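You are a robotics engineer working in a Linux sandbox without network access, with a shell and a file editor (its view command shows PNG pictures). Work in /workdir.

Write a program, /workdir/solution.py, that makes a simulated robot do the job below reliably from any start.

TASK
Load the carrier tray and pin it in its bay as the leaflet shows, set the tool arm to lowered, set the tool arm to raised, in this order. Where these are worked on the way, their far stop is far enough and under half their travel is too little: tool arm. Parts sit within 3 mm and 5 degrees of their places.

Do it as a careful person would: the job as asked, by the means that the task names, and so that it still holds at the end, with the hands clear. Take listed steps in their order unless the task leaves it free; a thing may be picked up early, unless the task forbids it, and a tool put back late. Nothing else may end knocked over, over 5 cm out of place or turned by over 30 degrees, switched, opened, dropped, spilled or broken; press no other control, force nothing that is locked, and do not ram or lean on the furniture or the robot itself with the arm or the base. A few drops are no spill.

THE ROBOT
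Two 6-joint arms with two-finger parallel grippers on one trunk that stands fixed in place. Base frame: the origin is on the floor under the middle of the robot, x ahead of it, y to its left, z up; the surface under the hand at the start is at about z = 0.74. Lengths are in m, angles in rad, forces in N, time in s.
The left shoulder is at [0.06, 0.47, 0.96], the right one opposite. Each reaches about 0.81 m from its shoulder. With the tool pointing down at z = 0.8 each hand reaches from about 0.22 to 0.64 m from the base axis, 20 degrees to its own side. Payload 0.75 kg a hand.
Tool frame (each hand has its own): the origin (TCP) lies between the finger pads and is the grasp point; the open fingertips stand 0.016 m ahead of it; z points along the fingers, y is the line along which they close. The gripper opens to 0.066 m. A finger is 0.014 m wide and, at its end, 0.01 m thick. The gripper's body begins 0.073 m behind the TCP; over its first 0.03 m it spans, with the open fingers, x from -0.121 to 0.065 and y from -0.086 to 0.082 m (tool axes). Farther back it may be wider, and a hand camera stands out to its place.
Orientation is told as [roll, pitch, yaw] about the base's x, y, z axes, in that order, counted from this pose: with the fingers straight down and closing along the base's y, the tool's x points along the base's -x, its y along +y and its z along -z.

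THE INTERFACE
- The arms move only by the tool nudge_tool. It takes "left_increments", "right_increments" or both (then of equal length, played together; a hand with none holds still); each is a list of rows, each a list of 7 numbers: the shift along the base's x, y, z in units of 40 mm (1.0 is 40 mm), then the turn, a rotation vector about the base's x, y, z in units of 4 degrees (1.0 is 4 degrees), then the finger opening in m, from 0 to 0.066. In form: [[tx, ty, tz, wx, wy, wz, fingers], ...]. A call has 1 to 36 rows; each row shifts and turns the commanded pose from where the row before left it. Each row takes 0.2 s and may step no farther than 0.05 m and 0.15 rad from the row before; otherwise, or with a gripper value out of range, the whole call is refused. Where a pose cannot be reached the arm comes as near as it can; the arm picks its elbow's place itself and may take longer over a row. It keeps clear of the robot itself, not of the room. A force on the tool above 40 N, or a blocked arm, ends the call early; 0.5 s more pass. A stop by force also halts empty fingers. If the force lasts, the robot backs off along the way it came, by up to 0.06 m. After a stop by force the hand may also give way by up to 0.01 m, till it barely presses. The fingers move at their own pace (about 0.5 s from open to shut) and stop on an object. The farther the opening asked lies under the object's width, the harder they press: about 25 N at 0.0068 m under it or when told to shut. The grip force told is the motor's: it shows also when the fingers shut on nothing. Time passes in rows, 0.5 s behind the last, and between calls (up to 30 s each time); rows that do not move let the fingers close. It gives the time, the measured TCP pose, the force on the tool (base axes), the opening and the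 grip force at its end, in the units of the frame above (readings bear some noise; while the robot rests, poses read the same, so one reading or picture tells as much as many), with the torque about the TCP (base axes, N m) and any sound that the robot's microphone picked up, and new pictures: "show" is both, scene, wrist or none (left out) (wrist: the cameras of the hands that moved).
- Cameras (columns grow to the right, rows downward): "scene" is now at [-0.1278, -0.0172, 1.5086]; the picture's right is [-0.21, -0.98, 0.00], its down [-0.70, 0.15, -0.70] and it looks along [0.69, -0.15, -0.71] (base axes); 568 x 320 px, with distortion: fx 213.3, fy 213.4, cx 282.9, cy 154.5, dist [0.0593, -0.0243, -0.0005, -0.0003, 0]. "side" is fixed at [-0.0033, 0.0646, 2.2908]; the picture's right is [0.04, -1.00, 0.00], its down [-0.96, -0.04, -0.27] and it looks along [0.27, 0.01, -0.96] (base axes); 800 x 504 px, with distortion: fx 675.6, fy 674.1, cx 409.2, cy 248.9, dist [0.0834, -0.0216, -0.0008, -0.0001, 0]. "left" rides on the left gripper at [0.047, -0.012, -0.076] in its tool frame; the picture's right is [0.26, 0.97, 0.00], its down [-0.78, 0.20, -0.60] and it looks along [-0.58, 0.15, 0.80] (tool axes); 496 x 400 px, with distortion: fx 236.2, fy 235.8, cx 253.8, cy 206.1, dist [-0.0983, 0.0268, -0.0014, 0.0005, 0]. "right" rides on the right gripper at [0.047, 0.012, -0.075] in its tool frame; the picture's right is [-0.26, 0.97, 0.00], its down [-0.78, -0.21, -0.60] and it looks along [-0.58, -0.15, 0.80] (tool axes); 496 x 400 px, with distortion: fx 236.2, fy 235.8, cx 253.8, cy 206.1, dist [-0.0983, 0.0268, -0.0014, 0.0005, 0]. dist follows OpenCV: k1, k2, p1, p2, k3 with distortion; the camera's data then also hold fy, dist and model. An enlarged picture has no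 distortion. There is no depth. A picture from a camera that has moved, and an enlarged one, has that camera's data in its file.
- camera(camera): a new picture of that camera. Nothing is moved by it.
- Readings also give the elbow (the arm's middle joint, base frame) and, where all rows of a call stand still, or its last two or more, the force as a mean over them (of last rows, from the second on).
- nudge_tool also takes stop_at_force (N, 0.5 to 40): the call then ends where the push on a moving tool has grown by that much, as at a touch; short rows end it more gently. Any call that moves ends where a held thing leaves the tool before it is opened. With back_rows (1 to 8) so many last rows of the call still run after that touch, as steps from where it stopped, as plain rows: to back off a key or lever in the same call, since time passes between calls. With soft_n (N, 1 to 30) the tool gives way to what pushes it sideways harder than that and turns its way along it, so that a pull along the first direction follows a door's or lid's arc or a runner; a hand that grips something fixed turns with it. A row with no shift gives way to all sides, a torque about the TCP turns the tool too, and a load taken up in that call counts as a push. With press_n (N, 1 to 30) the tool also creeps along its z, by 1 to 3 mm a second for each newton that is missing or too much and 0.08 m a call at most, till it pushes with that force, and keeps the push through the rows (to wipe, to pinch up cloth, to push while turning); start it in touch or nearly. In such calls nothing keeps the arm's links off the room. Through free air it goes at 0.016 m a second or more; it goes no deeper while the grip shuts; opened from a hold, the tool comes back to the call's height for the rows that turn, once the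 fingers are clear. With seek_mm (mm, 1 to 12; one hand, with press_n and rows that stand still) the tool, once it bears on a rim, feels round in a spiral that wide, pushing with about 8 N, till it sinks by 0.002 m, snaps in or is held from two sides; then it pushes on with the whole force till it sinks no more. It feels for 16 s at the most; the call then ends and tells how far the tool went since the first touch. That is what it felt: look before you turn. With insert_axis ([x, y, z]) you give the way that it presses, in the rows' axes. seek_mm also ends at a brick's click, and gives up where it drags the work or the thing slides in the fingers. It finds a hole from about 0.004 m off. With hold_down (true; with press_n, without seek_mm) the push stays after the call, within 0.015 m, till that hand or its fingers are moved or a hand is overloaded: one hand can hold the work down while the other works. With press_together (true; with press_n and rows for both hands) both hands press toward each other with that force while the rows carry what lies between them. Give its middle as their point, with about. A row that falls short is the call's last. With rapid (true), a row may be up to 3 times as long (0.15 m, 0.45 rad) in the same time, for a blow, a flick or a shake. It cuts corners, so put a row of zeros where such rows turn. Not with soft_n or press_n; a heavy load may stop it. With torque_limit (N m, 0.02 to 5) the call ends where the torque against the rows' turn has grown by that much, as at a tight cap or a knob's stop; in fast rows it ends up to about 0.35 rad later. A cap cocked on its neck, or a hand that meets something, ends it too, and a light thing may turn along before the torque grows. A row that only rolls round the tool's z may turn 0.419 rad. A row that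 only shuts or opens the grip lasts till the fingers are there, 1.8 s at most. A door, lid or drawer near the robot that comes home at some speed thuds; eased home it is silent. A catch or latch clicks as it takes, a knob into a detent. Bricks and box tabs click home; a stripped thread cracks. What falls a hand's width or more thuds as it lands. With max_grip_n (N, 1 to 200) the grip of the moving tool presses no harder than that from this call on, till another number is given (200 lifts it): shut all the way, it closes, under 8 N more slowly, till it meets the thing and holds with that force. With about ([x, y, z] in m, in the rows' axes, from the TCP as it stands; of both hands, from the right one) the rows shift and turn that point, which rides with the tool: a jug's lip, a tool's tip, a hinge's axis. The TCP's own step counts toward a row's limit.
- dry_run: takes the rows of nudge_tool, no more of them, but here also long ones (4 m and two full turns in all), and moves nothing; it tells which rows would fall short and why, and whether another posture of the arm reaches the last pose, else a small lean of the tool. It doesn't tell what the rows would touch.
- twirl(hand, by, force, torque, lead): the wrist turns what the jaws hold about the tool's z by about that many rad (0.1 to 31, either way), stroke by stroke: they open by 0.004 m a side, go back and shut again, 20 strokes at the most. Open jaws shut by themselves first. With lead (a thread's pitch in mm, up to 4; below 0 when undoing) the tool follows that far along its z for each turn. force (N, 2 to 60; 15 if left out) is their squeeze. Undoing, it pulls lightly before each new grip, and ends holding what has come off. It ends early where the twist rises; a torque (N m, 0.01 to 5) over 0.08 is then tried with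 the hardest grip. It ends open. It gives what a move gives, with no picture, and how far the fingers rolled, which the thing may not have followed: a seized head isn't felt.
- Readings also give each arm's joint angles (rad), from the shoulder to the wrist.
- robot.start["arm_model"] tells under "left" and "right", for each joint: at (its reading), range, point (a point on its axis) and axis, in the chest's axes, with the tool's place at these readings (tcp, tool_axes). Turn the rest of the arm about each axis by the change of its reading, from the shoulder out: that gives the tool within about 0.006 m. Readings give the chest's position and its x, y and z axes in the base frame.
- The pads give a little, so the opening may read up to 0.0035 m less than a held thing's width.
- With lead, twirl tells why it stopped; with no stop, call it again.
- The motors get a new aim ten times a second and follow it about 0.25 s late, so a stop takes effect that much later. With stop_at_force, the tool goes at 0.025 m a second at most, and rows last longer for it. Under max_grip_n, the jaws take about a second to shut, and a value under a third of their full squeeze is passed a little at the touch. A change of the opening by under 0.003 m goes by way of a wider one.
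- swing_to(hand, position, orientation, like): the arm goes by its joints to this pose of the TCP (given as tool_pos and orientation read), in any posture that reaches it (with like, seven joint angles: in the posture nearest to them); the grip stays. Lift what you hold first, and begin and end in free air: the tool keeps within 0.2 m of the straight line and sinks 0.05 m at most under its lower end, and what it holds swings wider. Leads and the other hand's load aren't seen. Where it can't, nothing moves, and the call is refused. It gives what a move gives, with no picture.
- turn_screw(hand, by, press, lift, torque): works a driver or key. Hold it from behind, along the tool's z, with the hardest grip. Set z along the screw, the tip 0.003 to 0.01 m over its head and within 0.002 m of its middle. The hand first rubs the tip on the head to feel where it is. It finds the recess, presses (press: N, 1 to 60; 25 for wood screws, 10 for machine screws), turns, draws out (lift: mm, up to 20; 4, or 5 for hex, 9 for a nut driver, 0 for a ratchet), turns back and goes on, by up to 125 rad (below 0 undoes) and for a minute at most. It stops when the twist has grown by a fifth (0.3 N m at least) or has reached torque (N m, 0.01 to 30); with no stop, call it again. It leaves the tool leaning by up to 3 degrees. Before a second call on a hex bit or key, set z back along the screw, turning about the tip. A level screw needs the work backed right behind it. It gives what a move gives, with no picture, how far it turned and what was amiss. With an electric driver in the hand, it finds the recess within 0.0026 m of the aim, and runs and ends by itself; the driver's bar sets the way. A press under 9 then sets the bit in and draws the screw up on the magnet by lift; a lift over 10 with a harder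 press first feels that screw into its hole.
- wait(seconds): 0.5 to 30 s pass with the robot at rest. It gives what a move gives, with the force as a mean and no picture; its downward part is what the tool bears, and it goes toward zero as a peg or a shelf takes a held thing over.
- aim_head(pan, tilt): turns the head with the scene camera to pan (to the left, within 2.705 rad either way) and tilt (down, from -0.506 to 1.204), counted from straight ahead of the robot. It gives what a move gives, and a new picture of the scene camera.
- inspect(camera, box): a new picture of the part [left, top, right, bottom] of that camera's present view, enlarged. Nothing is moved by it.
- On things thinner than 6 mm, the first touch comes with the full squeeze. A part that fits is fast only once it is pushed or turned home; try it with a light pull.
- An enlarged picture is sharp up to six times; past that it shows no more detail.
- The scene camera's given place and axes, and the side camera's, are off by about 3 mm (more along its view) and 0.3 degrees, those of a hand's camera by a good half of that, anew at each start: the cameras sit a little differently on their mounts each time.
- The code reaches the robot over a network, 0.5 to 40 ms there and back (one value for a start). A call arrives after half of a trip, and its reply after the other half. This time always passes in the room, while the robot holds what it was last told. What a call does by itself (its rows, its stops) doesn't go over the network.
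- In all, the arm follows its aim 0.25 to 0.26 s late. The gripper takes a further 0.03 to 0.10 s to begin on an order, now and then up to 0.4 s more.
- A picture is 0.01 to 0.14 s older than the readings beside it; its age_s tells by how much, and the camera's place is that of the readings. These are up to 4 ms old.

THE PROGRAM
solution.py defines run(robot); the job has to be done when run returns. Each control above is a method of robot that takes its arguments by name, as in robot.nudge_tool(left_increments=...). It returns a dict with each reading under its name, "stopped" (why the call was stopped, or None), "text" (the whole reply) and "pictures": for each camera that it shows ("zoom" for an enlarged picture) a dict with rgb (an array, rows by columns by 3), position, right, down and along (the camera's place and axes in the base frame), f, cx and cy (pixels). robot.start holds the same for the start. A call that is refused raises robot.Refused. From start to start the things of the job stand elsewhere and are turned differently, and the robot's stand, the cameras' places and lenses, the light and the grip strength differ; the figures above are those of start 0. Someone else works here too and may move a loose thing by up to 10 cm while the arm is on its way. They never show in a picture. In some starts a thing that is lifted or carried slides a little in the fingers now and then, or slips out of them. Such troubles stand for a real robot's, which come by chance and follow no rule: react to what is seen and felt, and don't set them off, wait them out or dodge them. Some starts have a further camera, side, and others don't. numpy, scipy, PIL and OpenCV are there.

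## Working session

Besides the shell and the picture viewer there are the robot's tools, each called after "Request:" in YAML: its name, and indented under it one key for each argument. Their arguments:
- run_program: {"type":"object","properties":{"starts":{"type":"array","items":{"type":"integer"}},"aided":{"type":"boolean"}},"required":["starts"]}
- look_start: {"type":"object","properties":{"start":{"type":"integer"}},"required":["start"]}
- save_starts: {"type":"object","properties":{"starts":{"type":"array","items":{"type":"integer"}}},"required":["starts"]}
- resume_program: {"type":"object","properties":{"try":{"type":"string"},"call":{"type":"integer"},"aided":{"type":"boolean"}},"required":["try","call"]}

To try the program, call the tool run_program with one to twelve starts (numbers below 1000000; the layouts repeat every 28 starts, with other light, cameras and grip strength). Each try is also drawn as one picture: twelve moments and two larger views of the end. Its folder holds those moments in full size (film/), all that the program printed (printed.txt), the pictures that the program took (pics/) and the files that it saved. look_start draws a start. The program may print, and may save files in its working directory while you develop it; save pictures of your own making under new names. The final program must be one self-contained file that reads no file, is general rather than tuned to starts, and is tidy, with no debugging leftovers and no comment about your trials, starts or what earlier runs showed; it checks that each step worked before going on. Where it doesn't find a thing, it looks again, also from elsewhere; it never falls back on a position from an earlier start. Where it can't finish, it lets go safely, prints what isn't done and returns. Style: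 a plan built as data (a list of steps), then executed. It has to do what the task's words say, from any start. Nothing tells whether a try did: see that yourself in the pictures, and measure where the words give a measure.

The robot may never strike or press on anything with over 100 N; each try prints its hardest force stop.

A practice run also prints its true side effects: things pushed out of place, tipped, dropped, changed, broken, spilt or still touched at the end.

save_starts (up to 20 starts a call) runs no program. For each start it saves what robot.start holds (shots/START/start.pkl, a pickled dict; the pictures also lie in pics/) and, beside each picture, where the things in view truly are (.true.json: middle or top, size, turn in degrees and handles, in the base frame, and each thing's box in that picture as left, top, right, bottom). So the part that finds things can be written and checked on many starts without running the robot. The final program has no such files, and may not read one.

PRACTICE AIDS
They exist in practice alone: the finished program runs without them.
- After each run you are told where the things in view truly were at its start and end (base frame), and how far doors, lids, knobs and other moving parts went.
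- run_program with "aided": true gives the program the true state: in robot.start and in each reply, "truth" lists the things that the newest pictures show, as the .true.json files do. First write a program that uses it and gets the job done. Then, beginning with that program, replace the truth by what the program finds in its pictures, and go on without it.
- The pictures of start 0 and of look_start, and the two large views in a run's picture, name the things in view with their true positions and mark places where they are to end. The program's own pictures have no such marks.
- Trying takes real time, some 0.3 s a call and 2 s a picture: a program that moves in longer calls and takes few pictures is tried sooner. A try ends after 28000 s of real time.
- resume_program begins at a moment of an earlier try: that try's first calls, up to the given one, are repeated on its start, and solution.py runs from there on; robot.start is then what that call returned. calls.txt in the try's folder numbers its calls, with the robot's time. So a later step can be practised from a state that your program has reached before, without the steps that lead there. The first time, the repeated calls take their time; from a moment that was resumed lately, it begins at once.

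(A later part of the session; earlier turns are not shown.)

```bash
cd /workdir && wc -l src/*.py && cat src/a_head.py src/b_shapes.py
```

```text
    90 src/a_head.py
   199 src/b_shapes.py
   185 src/c_vision.py
   218 src/d_arm.py
   291 src/e_room.py
   340 src/f_know.py
   623 src/g_job.py
  1946 total
"""Loads the carrier tray, pins it in its bay and works the tool arm down and up."""
import copy
import itertools
from collections import Counter
from dataclasses import dataclass, replace
from functools import cache, partial
from typing import Callable

import cv2
import numpy as np
from scipy.optimize import least_squares
from scipy.spatial import ConvexHull
from scipy.spatial.transform import Rotation

MM = 0.001
DEG = np.pi / 180
EX, EY, EZ = np.eye(3)


class Trouble(Exception):
    """A step didn't work; the message says what was seen or felt."""


# ---------------------------------------------------------------- rigid motions

def turn(vectors):
    return Rotation.from_rotvec(np.reshape(vectors, (-1, 3))).as_matrix().reshape(np.shape(vectors) + (3,))


def turn_of(matrix):
    return Rotation.from_matrix(matrix[:3, :3]).as_rotvec()


def pose(position=(0, 0, 0), rotation=np.eye(3)):
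    out = np.zeros(np.broadcast_shapes(np.shape(position)[:-1], np.shape(rotation)[:-2]) + (4, 4))
    out[..., :3, :3], out[..., :3, 3], out[..., 3, 3] = rotation, position, 1
    return out


def shift(x=0.0, y=0.0, z=0.0):
    return pose((x, y, z))


def spin(axis, angles):
    return pose(rotation=turn(np.multiply.outer(angles, axis)))


def motion(vector):
    return pose(vector[:3], turn(vector[3:]))


def inverse(frame):
    return pose(-frame[:3, :3].T @ frame[:3, 3], frame[:3, :3].T)


def carry(frame, points):
    return np.asarray(points) @ frame[:3, :3].T + frame[:3, 3]


def unit(vectors):
    return vectors / (np.linalg.norm(vectors, axis=-1, keepdims=True) + 1e-12)


def heading(frame):
    return np.arctan2(frame[1, 0], frame[0, 0])


def lean(frame):
    return np.arccos(np.clip(frame[2, 2], -1, 1))


def apart(a, b, point=(0, 0, 0)):
    """How far a point of a thing moves between two of its poses, and the angle between them."""
    return np.linalg.norm(carry(a, point) - carry(b, point)), np.linalg.norm(turn_of(inverse(a) @ b))


def between(a, b, share):
    return pose(a[:3, 3] + share * (b[:3, 3] - a[:3, 3]), turn(share * turn_of(b @ inverse(a))) @ a[:3, :3])


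def corners(low, high):
    return np.array(list(itertools.product(*zip(low, high))), float)


def grid(xs, ys, step, z=0.0):
    return np.array(list(itertools.product(np.arange(*xs, step), np.arange(*ys, step), [z])))


def levelled(frame, z):
    return shift(*frame[:2, 3], z) @ spin(EZ, heading(frame))


# ---------------------------------------------------------------- shapes of the things

DARK, RED, BLUE, CREAM, BRIGHT, ANY = range(6)      # how the inside of an outline differs from its outside
NONE = np.zeros(3)
DIRECTIONS = np.vstack([np.eye(3), -np.eye(3), unit(corners((-1, -1, -1), (1, 1, 1)))])


class Solid:
    """A convex body that hides what lies behind it."""

    def __init__(self, points, planes=None):
        self.points = np.asarray(points, float)
        self.planes = np.unique(ConvexHull(self.points).equations.round(6), axis=0) if planes is None else planes

    def at(self, frame):
        normals = self.planes[:, :3] @ frame[:3, :3].T
        return Solid(carry(frame, self.points), np.c_[normals, self.planes[:, 3] - normals @ frame[:3, 3]])


def hidden(solids, points, eye):
    """Which of the points an eye can't see for the solids."""
    if not solids:
        return np.zeros(len(points), bool)
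    planes = np.vstack([solid.planes for solid in solids])
    firsts = np.cumsum([0] + [len(solid.planes) for solid in solids[:-1]])
    start, end = points @ planes[:, :3].T + planes[:, 3], planes[:, :3] @ eye + planes[:, 3]
    share = start / np.where(start == end, 1e-12, start - end)
    enter = np.maximum.reduceat(np.where(start > end, share, 0), firsts, 1)
    leave = np.minimum.reduceat(np.where(start <= end, share, 1), firsts, 1)
    return (np.maximum(enter, 0) < np.minimum(leave, 1)).any(1)


class Shape:
    """Points along the edges by which a thing is seen. It is built in mm and gives its outline in m."""

    def __init__(self, middle, spacing):
        self.middle, self.spacing = np.array(middle) * MM, spacing
        self.table, self.solids = np.zeros((0, 18)), []

    def edge(self, a, b, kind, out=NONE, faces=(NONE, NONE), shown=0, radius=0.0):
        """An edge that is seen where just so many of its two faces are shown to the eye."""
        a, b = np.array(a, float), np.array(b, float)
        count = max(1, round(np.linalg.norm(b - a) / self.spacing))
        rows = [np.r_[(a + share * (b - a)) * MM, unit(b - a), out, faces[0], faces[1], shown, radius * MM, kind]
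                for share in (np.arange(count) + 0.5) / count]
        self.table = np.vstack([self.table] + rows)

    def rim(self, path, kind, face=EZ):
        """A line on a face, with the inside on the left of the path."""
        for a, b in zip(np.array(path, float), np.array(path[1:], float)):
            self.edge(a, b, kind, unit(np.cross(b - a, face)), (face, NONE), 1)

    def tube(self, path, radius, kind):
        for (a, b), side in itertools.product(zip(path, path[1:]), (1, -1)):
            self.edge(a, b, kind, radius=side * radius)

    def ball(self, centre, radius, kind):
        for way in DIRECTIONS[[2, 6, 8, 10, 12]]:
            self.tube([centre - 0.1 * way, centre + 0.1 * way], radius, kind)

    def prism(self, loop, low, high, kind, crease=None, upright=True, inset=0.3):
        """A body between two heights, over a convex anticlockwise loop."""
        loop = np.array(loop, float)
        ring = [np.c_[loop, np.full(len(loop), z)] for z in (low, high)]
        sides = unit(np.cross(np.roll(ring[0], -1, 0) - ring[0], EZ))
        for k, side in enumerate(sides):
            after = (k + 1) % len(loop)
            self.edge(ring[0][k], ring[0][after], kind, unit(side - EZ), (side, -EZ), 1)
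            self.edge(ring[1][k], ring[1][after], kind, unit(side + EZ), (side, EZ), 1)
            if crease is not None:
                self.edge(ring[1][k], ring[1][after], crease, unit(side - EZ), (side, EZ), 2)
            if upright:
                self.edge(ring[0][k], ring[1][k], kind, unit(side + sides[k - 1]), (side, sides[k - 1]), 1)
        body = np.vstack(ring)
        self.hide(body - inset * np.sign(body - body.mean(0)))

    def hide(self, points):
        self.solids.append(Solid(np.asarray(points) * MM))

    def outline(self, eye):
        """The edge points that an eye sees, with each one's direction, outward direction and kind."""
        points, along, out, first, second = self.table[:, :15].reshape(-1, 5, 3).transpose(1, 0, 2)
        shown, radius, kind = self.table[:, 15:].T
        sight = unit(eye - points)
        across = np.cross(along, sight)
        keep = ((first * sight).sum(1) > 0).astype(int) + ((second * sight).sum(1) > 0) == shown
        keep &= np.linalg.norm(across, axis=1) > 0.2
        across = unit(across) * radius[:, None]
        points, out = points + across, out + unit(across)
        keep[keep] = ~hidden(self.solids, points[keep], eye)
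        return points[keep], along[keep], out[keep], kind[keep].astype(int)


def oblong(x0, x1, y0, y1):
    return [(x0, y0), (x1, y0), (x1, y1), (x0, y1)]


def circle(radius, x=0.0, y=0.0, count=20):
    return [(x + radius * np.cos(a), y + radius * np.sin(a)) for a in np.arange(count) * 2 * np.pi / count]


def closed(loop, z):
    return [(x, y, z) for x, y in list(loop) + [loop[0]]]


def coil_shape(colour, spacing, bar=(23, 3.95, 11.7), post=(19.6, 1.2, 41.1), bead=(30.4, 2.55), ring=(52.7, 5.7, 3.25, 5.5)):
    """A coil stands on its bar, which lies along x, with the ring over the +x end."""
    shape, fine = Shape((8, 0, 30), spacing), spacing < 3
    shape.prism(oblong(-bar[0], bar[0], -bar[1], bar[1]), 0, bar[2], DARK, ANY if fine else None)
    for x in (-post[0], 0, post[0]):
        shape.tube([(x, 0, bar[2] + 3), (x, 0, 26)], post[1], ANY)
    for x in (-post[0], 0):
        shape.tube([(x, 0, 35), (x, 0, post[2])], post[1], ANY)
        if fine:
            shape.ball((x, 0, bead[0]), bead[1], ANY)
            shape.rim(closed(circle(post[1], x, count=6), post[2]), ANY)
    height, bend, wire, straight = ring
    arc = [(bend * np.cos(a), bend * np.sin(a) + straight) for a in np.linspace(0, np.pi, 9)]
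    loop = arc + [(-y, -z) for y, z in arc]
    path = np.array([(post[0], y, height + z) for y, z in loop + loop[:1]])
    shape.tube(path, wire, colour)
    for a, b in ((0, 3), (3, 5), (5, 8), (8, 9), (9, 12), (12, 14), (14, 17), (17, 18)):
        shape.hide((path[[a, b], None] + (wire - 0.5) * DIRECTIONS).reshape(-1, 3))
    return shape


def pin_shape(spacing):
    """The pin stands on its tip."""
    shaft, head, crown = 3.9, 9.9, 8.3          # radii
    neck, shoulder, top = 19.5, 39.2, 41.0      # heights
    shape = Shape((0, 0, 26), spacing)
    shape.tube([(0, 0, 3), (0, 0, neck - 1)], shaft, ANY)
    shape.tube([(0, 0, neck + 1), (0, 0, shoulder - 1)], head, RED)
    shape.prism(circle(head), neck + 0.3, shoulder, RED, upright=False)
    shape.prism(circle(crown, count=14), shoulder - 3, top, RED, upright=False)
    shape.hide([(x, y, z) for z in (0.5, neck + 3) for x, y in circle(shaft - 0.5, count=8)])
    shape.hide([(x, y, z) for radius, z in ((head - 0.3, shoulder), (crown - 0.3, top - 0.2)) for x, y in circle(radius)])
    return shape


POCKETS = [(x, y) for y in (22.1, -22.1) for x in (-60.9, 0, 60.9)]     # far row first, from the left


def tray_shape(spacing):
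    """The tray's origin is under the middle of its body; the tongue points along -y."""
    shape = Shape((0, -20, 15), spacing)
    shape.prism(oblong(-98.3, 98.3, -46.2, 46.2), 1, 24, CREAM, BRIGHT, inset=1.5)
    shape.prism(oblong(-18, 18, -160, -44), 1, 9.7, CREAM, BRIGHT, upright=False)
    shape.prism(oblong(-8.3, 8.3, -111.4, -82.6), 9.7, 35, DARK)
    shape.rim(closed(circle(4.5, 0, -141.6, 12), 9.7), DARK)
    for x, y in POCKETS:
        shape.rim(closed(oblong(x - 24, x + 24, y - 4.55, y + 4.55), 22.85), DARK)
    return shape


def bay_shape(spacing, plate=(119.0, -248.0, 62.0, 10.0), guide=(99.5, 113.0, 47.0, -50.0, -80.0, 106.5, 23.0), hole=(142.0, 4.6)):
    """The bay's origin is on the bench under the middle of the tray's body when home; its axes are the tray's."""
    shape = Shape((0, -90, 10), spacing)
    shape.prism(oblong(-plate[0], plate[0], plate[1], plate[2]), 0, plate[3], ANY, BRIGHT, upright=False)
    shape.rim(closed(circle(hole[1], 0, -hole[0], 10), plate[3]), DARK)
    inner, outer, back, bend, front, flare, top = guide
    loop = [(flare, front), (outer, front), (outer, back + 10), (inner, back + 10), (inner, bend)]
    shape.prism(loop, plate[3], top, DARK)
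    shape.prism([(-x, y) for x, y in loop[::-1]], plate[3], top, DARK)
    shape.prism(oblong(-inner - 2, inner + 2, back, back + 10), plate[3], top, DARK)
    return shape


def head_shape(spacing, plate=(-72.0, 102.0, 36.0, 191.0, 202.5), handle=(169.5, 28.6, 198.0, 6.8)):
    """The tool arm's head with its handle, in the bay's axes, when raised."""
    shape = Shape((60, 0, 198), spacing)
    shape.prism(oblong(plate[0], plate[1], -plate[2], plate[2]), plate[3], plate[4], ANY)
    reach, half, z, radius = handle
    shape.tube([(reach, 8 - half, z), (reach, half - 8, z)], radius, DARK)
    for y in (-half, half):
        shape.tube([(plate[1] + 4, y, z), (reach - 8, y, z)], radius, DARK)
    return shape


def leaflet_shape(spacing, card=(210.0, 306.0), body=(-185.6, 54.6, 107.2, 228.0), tongue=(-88.8, -46.5, 15.6), knob=(-77.8, -57.5, 56.8, 89.5)):
    """The printed face of the leaflet, from the middle of its lower edge."""
    shape = Shape((-40, 150, 0), spacing)
    shape.rim(closed(oblong(-card[0], card[0], 0, card[1]), 0), ANY)
    shape.rim(closed(oblong(*body), 0), CREAM)
    shape.rim(closed(oblong(*tongue, body[2]), 0)[:3], CREAM)
    shape.rim(closed(oblong(*tongue, body[2]), 0)[3:], CREAM)
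    shape.rim(closed(oblong(*knob), 0), DARK)
    return shape


def rack_shape(spacing, body=(70.0, 67.8, 20.0), slot=(24.1, 4.4), pitch=(36.0, 48.0)):
    """The empty rack beside the bay, from under its middle."""
    shape = Shape((0, 0, 20), spacing)
    shape.prism(oblong(-body[0], body[0], -body[1], body[1]), 0, body[2], ANY, BRIGHT)
    for x, y in itertools.product((-pitch[0], pitch[0]), (-pitch[1], 0, pitch[1])):
        shape.rim(closed(oblong(x - slot[0], x + slot[0], y - slot[1], y + slot[1]), body[2]), DARK)
    return shape
```

```bash
cd /workdir && cat src/c_vision.py
```

```text
# ---------------------------------------------------------------- finding shapes in pictures

@dataclass
class Match:
    frame: np.ndarray       # the thing's pose
    score: float            # the share of its visible outline that lies on edges of the picture
    seen: float             # the share of its outline that is in view
    doubt: np.ndarray       # the covariance of the pose's shift and turn


def frame_of(picture):
    """The camera's pose as it is told with a picture."""
    axes = np.array([picture["right"], picture["down"], picture["along"]]).T
    return pose(picture["position"], Rotation.from_matrix(axes).as_matrix())


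class View:
    """A picture with its camera's pose, and the solids that may stand in the way."""

    def __init__(self, picture, frame, solids=()):
        self.frame = frame
        self.focal = np.array([picture["f"], picture.get("fy", picture["f"])])
        self.centre = np.array([picture["cx"], picture["cy"]])
        self.bend = np.array(picture.get("dist", [0, 0]))[:2]
        self.rgb, self.solids = picture["rgb"], list(solids)
        self.size = np.array(self.rgb.shape[1::-1])
        red, green, blue = cv2.GaussianBlur(self.rgb.astype(np.float32), (0, 0), 0.7).transpose(2, 0, 1)
        total = red + green + blue + 45
        light = 0.55 * total ** 0.3
        self.layers = np.dstack([-light, 1.8 * (red - green) / total, 3.0 * (blue - green) / total,
                                 3.0 * (red - blue) / total, light, light])

    def among(self, solids):
        view = copy.copy(self)
        view.solids = self.solids + solids
        return view

    def box_round(self, points, least):
        """The part of the picture, at least so wide, that holds these points."""
        pixels = self.project(points)
        half = self.size / 2 * np.clip((np.ptp(pixels, axis=0) / self.size).max(), least / self.size[0], 1)
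        centre = ((pixels.min(0) + pixels.max(0)) / 2).clip(half, self.size - half)
        return np.r_[centre - half, centre + half].round().astype(int).tolist()

    def project(self, points):
        local = carry(inverse(self.frame), points)
        flat = local[..., :2] / np.maximum(local[..., 2:], 1e-3)
        square = np.minimum((flat ** 2).sum(-1, keepdims=True), 3.0)
        return self.centre + self.focal * flat * (1 + self.bend[0] * square + self.bend[1] * square ** 2)

    def rays(self, pixels):
        flat = target = (np.asarray(pixels, float) - self.centre) / self.focal
        for _ in range(5):
            square = (flat ** 2).sum(-1, keepdims=True)
            flat = target / (1 + self.bend[0] * square + self.bend[1] * square ** 2)
        return unit(np.concatenate([flat, np.ones_like(flat[..., :1])], -1) @ self.frame[:3, :3].T)

    def on_level(self, pixels, z):
        rays = self.rays(pixels)
        return self.frame[:3, 3] + rays * (z - self.frame[2, 3]) / np.minimum(rays[..., 2:], -0.05)

    def holds(self, pixels, margin=2):
        return ((pixels >= margin) & (pixels < self.size - 1 - margin)).all(-1)

    def outline(self, shape, frame, clip=True):
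        """A shape's visible outline: points in the room, pixels, outward normals in the picture, kinds."""
        eye = self.frame[:3, 3]
        points, along, out, kinds = shape.outline(carry(inverse(frame), eye))
        points, along, out = carry(frame, points), along @ frame[:3, :3].T, out @ frame[:3, :3].T
        pixels = self.project(points)
        normals = unit(self.project(points + along * 1e-4) - pixels)[:, ::-1] * (1, -1)
        normals *= np.sign((normals * (self.project(points + out * 1e-4) - pixels)).sum(1, keepdims=True))
        keep = self.holds(pixels) if clip else np.ones(len(points), bool)
        if clip and keep.any():
            keep[keep] = ~hidden(self.solids, points[keep], eye)
        return points[keep], pixels[keep], normals[keep], kinds[keep]

    def edges_near(self, pixels, normals, kinds, reach):
        """The offset of the best edge along each normal, and its strength from 0 to 1."""
        steps = np.arange(-reach - 1, reach + 1.01, 0.5)
        spots = (pixels[:, None] + normals[:, None] * steps[:, None]).astype(np.float32)
        profile = np.zeros(spots.shape[:2], np.float32)
        for kind in np.unique(kinds):
            rows = kinds == kind
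            profile[rows] = cv2.remap(np.ascontiguousarray(self.layers[..., kind]), spots[rows], None,
                                      cv2.INTER_LINEAR, borderMode=cv2.BORDER_REPLICATE)
        fall = profile[:, :-2] - profile[:, 2:]
        fall = np.where((kinds == ANY)[:, None], np.abs(fall), fall)
        before, here, after = fall[:, :-2], fall[:, 1:-1], fall[:, 2:]
        steps = steps[2:-2]
        merit = np.where((here >= before) & (here > after), np.maximum(here, 0), 0) * np.exp(-0.5 * (steps / reach) ** 2)
        best, rows = merit.argmax(1), np.arange(len(pixels))
        before, here, after = before[rows, best], here[rows, best], after[rows, best]
        offsets = steps[best] + 0.25 * np.clip((after - before) / np.maximum(2 * here - before - after, 1e-6), -1, 1)
        here = np.where(merit[rows, best] > 0, here, 0)
        return offsets, here ** 2 / (here ** 2 + 0.025 ** 2)

    def sample(self, image, points):
        pixels = np.rint(self.project(points)).astype(int).clip(0, self.size - 1)
        return image[pixels[..., 1], pixels[..., 0]]

    def stands_out(self, kind, width):
        """How much each pixel has more of this kind than what lies around it."""
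        return cv2.morphologyEx(np.ascontiguousarray(self.layers[..., kind]), cv2.MORPH_TOPHAT, np.ones((width, width)))

    def slopes(self, blur):
        """The direction in which each layer rises, as complex numbers no longer than 1."""
        soft = cv2.GaussianBlur(self.layers, (0, 0), blur)
        slope = (np.gradient(soft, axis=1) + 1j * np.gradient(soft, axis=0)).astype(np.complex64)
        slope[[0, -1]] = slope[:, [0, -1]] = 0
        return slope / np.sqrt(np.abs(slope) ** 2 + (0.025 / blur) ** 2)

    def search(self, shape, attitudes, spots, blur, count=1, spacing=0.01):
        """Tries the shape in every attitude at every spot, and gives the best poses that lie apart."""
        if not len(spots):
            return []
        slopes, middle = self.slopes(blur), spots.mean(0)
        outlines = [self.outline(shape, pose(middle) @ attitude, clip=False) for attitude in attitudes]
        points, _, normals, kinds = (np.concatenate(part) for part in zip(*outlines))
        inward = (-normals[:, 0] + 1j * normals[:, 1]).astype(np.complex64)
        sizes = np.array([len(outline[0]) for outline in outlines])
        pixels = self.project(spots)
        cells = np.unique(pixels // (0.04 * self.focal), axis=0, return_inverse=True)[1].ravel()
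        merits = np.zeros((len(spots), len(attitudes)), np.float32)
        for cell in range(cells.max() + 1):
            rows = np.flatnonzero(cells == cell)
            centre = spots[rows].mean(0)
            drawn = np.rint(self.project(points - middle + centre)).astype(np.int32)
            moved = np.rint(pixels[rows] - self.project(centre)).astype(np.int32)[:, None]
            across, down = ((drawn[:, k] + moved[..., k]).clip(0, self.size[k] - 1) for k in (0, 1))
            fall = (slopes.take((down * self.size[0] + across) * slopes.shape[2] + kinds) * inward).real
            merits[rows] = np.add.reduceat(np.where(kinds == ANY, np.abs(fall) - 0.2, fall), sizes.cumsum() - sizes, 1) / sizes
        found, axes = [], np.array(attitudes)[:, :3, :3]
        while len(found) < count and merits.max() > 0.2:
            row, column = np.unravel_index(merits.argmax(), merits.shape)
            found.append(pose(spots[row]) @ attitudes[column])
            alike = (axes * axes[column]).sum((1, 2)) > 1 + 2 * np.cos(20 * DEG)
            merits[np.ix_(np.linalg.norm(spots - spots[row], axis=1) < spacing, alike)] = 0
        return found

    def fit(self, shape, frame, slack, reaches=(6, 4, 3, 2, 2), prior=None, axes=None):
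        """Moves a shape onto the picture's edges. slack: how far it may be off the prior (m, rad), along the axes."""
        prior = frame if prior is None else prior
        axes = np.eye(3) if axes is None else axes
        stiffness = np.kron(np.eye(2), axes.T) / np.array(slack)[:, None]
        grain = max(1.0, self.focal[0] / 900)
        for reach in reaches:
            points, pixels, normals, kinds = self.outline(shape, frame)
            if len(points) < 8:
                return Match(frame, 0.0, 0.0, np.eye(6))
            offsets, strength = self.edges_near(pixels, normals, kinds, round(reach * grain))
            middle = carry(frame, shape.middle)
            pull = np.stack([((self.project(points + axis * 1e-5) - pixels) * normals).sum(1) / 1e-5 for axis in np.eye(3)], 1)
            rates = np.c_[pull, np.cross(points - middle, pull)]
            away = stiffness @ np.r_[middle - carry(prior, shape.middle), turn_of(frame @ inverse(prior))]
            step = np.zeros(6)
            for spread in np.array([0.8, 0.5, 0.35, 0.3]) * reach * grain:
                weights = strength / (1 + ((offsets - rates @ step) / spread) ** 2) ** 2
                doubt = np.linalg.inv((rates.T * weights) @ rates + stiffness.T @ stiffness)
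                step = doubt @ ((rates.T * weights) @ offsets - stiffness.T @ away)
            frame = pose(middle + step[:3], turn(step[3:])) @ pose(-middle) @ frame
        misses = (offsets - rates @ step) / grain
        whole = len(self.outline(shape, frame, clip=False)[0])
        return Match(frame, float(np.mean(strength * np.exp(-0.5 * misses ** 2))), len(points) / whole, doubt)

    def settle(self, shape, frames, slack, axes, prior=None):
        """Fits a shape from these poses, and then from poses round the best, lest it stay on a neighbouring edge."""
        def best_of(starts, *rivals):
            matches = [*rivals, *(self.fit(shape, start, slack, (3, 2, 2, 2), prior, axes) for start in starts)]
            return max(matches, key=lambda match: match.score)

        best = best_of(frames[:1])
        if best.score < 0.6:
            best = best_of(frames[1:], best)
        for size in (4, 2, 1, 1) if best.score < 0.6 else (1.5, 1):
            if best.score < 0.75:
                middle, side = carry(best.frame, shape.middle), axes[:, 1]
                sight = unit(middle - self.frame[:3, 3])
                ways = np.zeros((4, 6))
                ways[:3, :3], ways[3, 3:] = MM * np.array([0.5 * np.cross(sight, side), sight, 0.4 * side]), 2 * DEG * side
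                mixes = np.vstack([np.eye(4), -np.eye(4), corners((-1, -1, 0, -1), (1, 1, 0, 1))[[0, 1, 4, 5, 8, 9, 12, 13]]])
                best = best_of([pose(middle) @ motion(size * mix @ ways) @ pose(-middle) @ best.frame for mix in mixes], best)
        return best
```

```bash
cd /workdir && cat src/d_arm.py
```

```text
# ---------------------------------------------------------------- the arms

SHOULDER = np.array([0.06, 0.47, 0.96])
UPPER_ARM, CROOK, FOREARM, HAND = 0.30594, 0.1962, 0.3, 0.1997
LOWEST = np.array([-2.0, -1.5, 0.55, -2.97, 0.25, -2.97])       # joint ranges, short of stops and singular postures
HIGHEST = np.array([2.0, 1.15, 3.0, 2.97, 2.12, 2.97])
LEVERS = np.array([0.6, 0.6, 0.4, 0.25, 0.25, 0.13])            # how far each joint moves the hand, m per rad
POINTING_DOWN = np.diag([-1.0, 1.0, -1.0])
WIDE = 0.066
JOINT_SLOP = 0.0007


def links(side, joints):
    """The forearm's frame at the wrist and the tool's frame, for any number of postures. side is 1 on the left."""
    waist, shoulder, elbow, twist, pitch, roll = np.moveaxis(joints, -1, 0)
    base = pose(SHOULDER * (1, side, 1)) @ spin(EZ, -side * waist)
    wrist = base @ spin(EY, shoulder + CROOK) @ shift(z=UPPER_ARM) @ spin(EY, elbow - CROOK) @ shift(z=FOREARM)
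    return wrist, wrist @ spin(EZ, -side * twist) @ spin(EY, pitch) @ spin(EZ, -side * roll) @ shift(z=HAND)


def postures(side, tools):
    """The joint angles for tool frames, with the elbow up; NaN where the wrist is out of reach."""
    x, y, z = np.moveaxis(tools[..., :3, 3] - HAND * tools[..., :3, 2] - SHOULDER * (1, side, 1), -1, 0)
    out, waist = np.hypot(x, y), np.arctan2(y, x)
    cosine = (UPPER_ARM ** 2 + out ** 2 + z ** 2 - FOREARM ** 2) / (2 * UPPER_ARM * np.hypot(out, z))
    upper = np.arctan2(out, z) - np.arccos(cosine.clip(-1, 1))
    fore = np.arctan2(out - UPPER_ARM * np.sin(upper), z - UPPER_ARM * np.cos(upper)) % (2 * np.pi)
    rest = spin(EY, -fore) @ spin(EZ, -waist) @ tools
    joints = np.stack([-side * waist, upper - CROOK, fore - upper + CROOK,
                       -side * np.arctan2(rest[..., 1, 2], rest[..., 0, 2]), np.arccos(rest[..., 2, 2].clip(-1, 1)),
                       -side * np.arctan2(rest[..., 2, 1], -rest[..., 2, 0])], -1)
    return np.where(cosine[..., None] < 1, joints, np.nan)


def hand_balls(side):
    """Balls (x, y, z, radius) that cover the shut hand, in the tool's frame, and how far each moves with the opening."""
    finger = [(2, 11, 5), (3, 2, 5.5), (5.5, -8, 6.5), (9, -20, 8), (12.5, -35, 11), (17, -55, 14)]
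    fingers = [(a * x, b * radius, z, radius) for x, z, radius in finger for a in (1, -1) for b in (1, -1)]
    body = [(x, y, -87, 22) for x in (-14, 14) for y in (-68, -41, -14, 14, 41, 68)]
    body += [(50, -12 * side, -84, 22), (-5, 0, -118, 40), (-50, 0, -112, 26), (-92, 0, -116, 42), (0, 0, -160, 42), (0, 0, -200, 42)]
    return np.array(fingers + body) * MM, np.r_[np.sign(np.array(fingers)[:, 1]) / 2, np.zeros(len(body))]


FOREARM_BALLS = np.array([(0, 0, -back, 45) for back in (55, 110, 165, 220, 280)]) * MM


class Arm:
    """One arm. Its frames are true ones: they allow for the errors of its readings as far as these are known."""

    def __init__(self, robot, name):
        self.robot, self.name, self.side = robot, name, 1 if name == "left" else -1
        self.errors = np.zeros(15)          # of the joint readings, of the shoulder's place and of the camera's mount
        self.margin = 0.04                  # how far the hand may be from where it is reckoned to be
        self.sag, self.drag = np.zeros(6), np.zeros(6)      # learnt additions to the way each joint trails its aim
        self.aim, self.opening = None, WIDE
        self.load = self.grasp = self.hold = None       # the thing in the fingers, how it was taken, its pose in the tool's frame
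        self.read(robot.start)
        self.lens = robot.start["pictures"][name]
        self.mount = inverse(links(self.side, self.joints)[1]) @ frame_of(self.lens)
        self.parked = postures(self.side, pose((0.22, 0.62 * self.side, 1.12), POINTING_DOWN))

    def read(self, reply):
        joints = np.delete(reply[f"{self.name}_joint angles"], 2)
        places = links(self.side, joints + 1e-4 * np.vstack([np.zeros(6), np.eye(6)]))[1][:, :3, 3]
        self.joints = joints + np.linalg.pinv((places[1:] - places[0]).T / 1e-4) @ (reply[f"{self.name}_tool_pos"] - places[0])
        self.gap, self.force = reply[f"{self.name}_finger_gap"], np.array(reply[f"{self.name}_wrist_force"])

    def frames(self, joints, errors=None):
        errors = self.errors if errors is None else errors
        return [pose(errors[6:9]) @ frame for frame in links(self.side, joints + errors[:6])]

    def camera(self, joints, errors):
        return self.frames(joints, errors)[1] @ self.mount @ motion(errors[9:])

    @property
    def tool(self):
        return self.frames(self.joints)[1]

    @property
    def grip_axes(self):
        """Three directions as columns: level across the line along which the fingers close, along it, and upward."""
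        closing = self.tool[:3, 1]
        across = unit(np.cross(closing, EZ))
        return np.c_[across, closing, np.cross(across, closing)]

    def solve(self, tools):
        joints = postures(self.side, pose(-self.errors[6:9]) @ tools) - self.errors[:6]
        return np.where(((joints > LOWEST - 0.05) & (joints < HIGHEST + 0.05)).all(-1, keepdims=True), joints, np.nan)

    def balls(self, joints, opening, extra=()):
        """The centres and radii of the balls that cover forearm, hand and any extra ones fixed to the tool."""
        (hand, spread), extra = hand_balls(self.side), np.reshape(extra, (-1, 4))
        (wrist, tool), opened = self.frames(joints), hand[:, :3] + np.multiply.outer(opening, np.outer(spread, EY))
        centres = [local @ np.swapaxes(frame[..., :3, :3], -1, -2) + frame[..., None, :3, 3]
                   for local, frame in ((FOREARM_BALLS[:, :3], wrist), (opened, tool), (extra[:, :3], tool))]
        return np.concatenate(centres, -2), np.r_[FOREARM_BALLS[:, 3], hand[:, 3], extra[:, 3]] + self.margin

    def look(self, points=None):
        """A picture of the hand's camera, enlarged round these points if there are any."""
        half = max(self.gap / MM / 2 - 0.5, 0)
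        finger = np.array([(a * x, half + y, z) for x, thick, z in ((7, 11, 17), (30, 23, -50), (30, 23, -73))
                           for a in (1, -1) for y in (0, thick)]) * MM
        fingers = [Solid(finger * (1, side, 1)).at(self.tool) for side in (1, -1)]
        camera = self.camera(self.joints, self.errors)
        if points is None:
            return View(self.robot.camera(camera=self.name)["pictures"][self.name], camera, fingers)
        picture = self.robot.inspect(camera=self.name, box=View(self.lens, camera).box_round(points, 160))["pictures"]["zoom"]
        aside = inverse(self.camera(self.joints, np.zeros(15))) @ frame_of(picture)
        return View(picture, camera @ pose(rotation=aside[:3, :3]), fingers)

    def lag(self, joints, sense):
        """How far a joint's aim has to lie from it against weight and friction, while it moves in this sense."""
        out = np.sin(joints[1] + CROOK)
        sag = np.array([0, -0.0134 - 0.017 * out, -0.007, 0, 0.002, 0]) + self.sag
        drag = np.array([0.0025, 0.0145 + 0.009 * out, 0.01, 0.0035, 0.004, 0.004]) + self.drag
        return sag + sense * drag.clip(0.0005, 0.04)

    def swing(self, joints):
        """Goes by the joints to a posture. After that the commanded pose is known."""
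        joints = joints + self.lag(joints, 0)
        aim = links(self.side, joints)[1]
        orientation = Rotation.from_matrix(aim[:3, :3] @ POINTING_DOWN).as_euler("xyz")
        self.aim = None
        self.heed(self.robot.swing_to(hand=self.name, position=aim[:3, 3].tolist(), orientation=orientation.tolist(),
                                      like=np.insert(joints, 2, 0).tolist()))
        self.aim = aim

    def heed(self, reply):
        self.read(reply)
        if reply["stopped"]:
            self.aim = None
            raise Trouble(f"the {self.name} arm was stopped: {reply['stopped']}")

    def send(self, rows):
        for first in range(0, len(rows), 36):
            self.heed(self.robot.nudge_tool(**{f"{self.name}_increments": rows[first:first + 36]}))

    def follow(self, path, learn=True):
        """Runs through postures, one a row, with each joint aimed ahead by its lag, and learns from the miss."""
        if np.isnan(path).any():
            raise Trouble(f"the {self.name} arm can't reach there")
        if self.aim is None:
            self.swing(self.joints)
        rows, trailing, aims = [], self.joints, []
        for joints in path:
            trailing = trailing.clip(joints - JOINT_SLOP, joints + JOINT_SLOP)
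            sense = (joints - trailing) / JOINT_SLOP
            aims.append(joints + self.lag(joints, sense))
        aims = [self.aim, *links(self.side, np.array(aims))[1]]
        for before, after in zip(aims, aims[1:]):
            move, twist = after[:3, 3] - before[:3, 3], turn_of(after @ inverse(before))
            parts = int(max(np.linalg.norm(move) / 0.049, np.linalg.norm(twist) / 0.147)) + 1
            rows += [[*(move / 0.04 / parts).tolist(), *(twist / (4 * DEG) / parts).tolist(), self.opening]] * parts
        self.aim = None
        self.send(rows + [[0] * 6 + [self.opening]])
        self.aim = aims[-1]
        miss = learn * (path[-1] - self.joints).clip(-0.03, 0.03)
        self.sag, self.drag = self.sag + 0.35 * miss, self.drag + 0.2 * sense * miss

    def line(self, stops, pace):
        """The postures along straight lines from the tool's present pose through these, so far apart."""
        path, start = [], self.tool
        for stop in stops:
            distance, angle = apart(start, stop)
            count = int((distance + 0.1 * angle) / pace) + 1
            path += [between(start, stop, (k + 1) / count) for k in range(count)]
            start = stop
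        path = self.solve(np.array(path))
        if not np.abs(np.diff(np.vstack([self.joints, path]), axis=0)).max() < 1:
            raise Trouble(f"the {self.name} arm can't go straight there")
        return path

    def go(self, *stops, pace=0.008, learn=True):
        """Goes straight through tool poses."""
        self.follow(self.line(stops, pace), learn)

    def approach(self, goal, way, points, within):
        """Comes to a pose along a short way, with every joint moving steadily in one sense so that friction
        holds it back alike each time, till these points of the tool lie within so much of their places."""
        start, end = self.line([pose(-way) @ goal], 1)[-1], self.line([goal], 1)[-1]
        start = start - np.where(end > start, 0.003, -0.003)
        for _ in range(3):
            misses = carry(self.tool, points) - carry(goal, points)
            misses -= 0.6 * np.outer(misses @ unit(way), unit(way))
            if np.linalg.norm(misses, axis=1).max() > within:
                count = int(np.linalg.norm((start - self.joints) * LEVERS) / 0.006) + 2
                self.follow(np.vstack([np.linspace(self.joints, start, count)[1:], np.linspace(start, end, 4)]))

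    def relax(self):
        """Aims the joints at where they are, so that the hand neither presses nor springs on when it opens."""
        self.follow(self.joints[None], learn=False)

    def grip(self, *openings):
        self.opening = openings[-1]
        self.send([[0] * 6 + [opening] for opening in openings + openings[-1:]])


class Head:
    """The scene camera."""

    def __init__(self, robot):
        self.robot, self.errors = robot, np.zeros(6)
        self.told = self.overview = None

    def camera(self, told, errors):
        return pose(told[:3, 3] + errors[:3], turn(errors[3:]) @ told[:3, :3])

    def view(self, picture):
        self.told = frame_of(picture)
        return View(picture, self.camera(self.told, self.errors))

    def aim(self, pan):
        self.overview = self.view(self.robot.aim_head(pan=pan, tilt=0.9)["pictures"]["scene"])

    def look(self, points):
        return self.view(self.robot.inspect(camera="scene", box=self.overview.box_round(points, 96))["pictures"]["zoom"])
```

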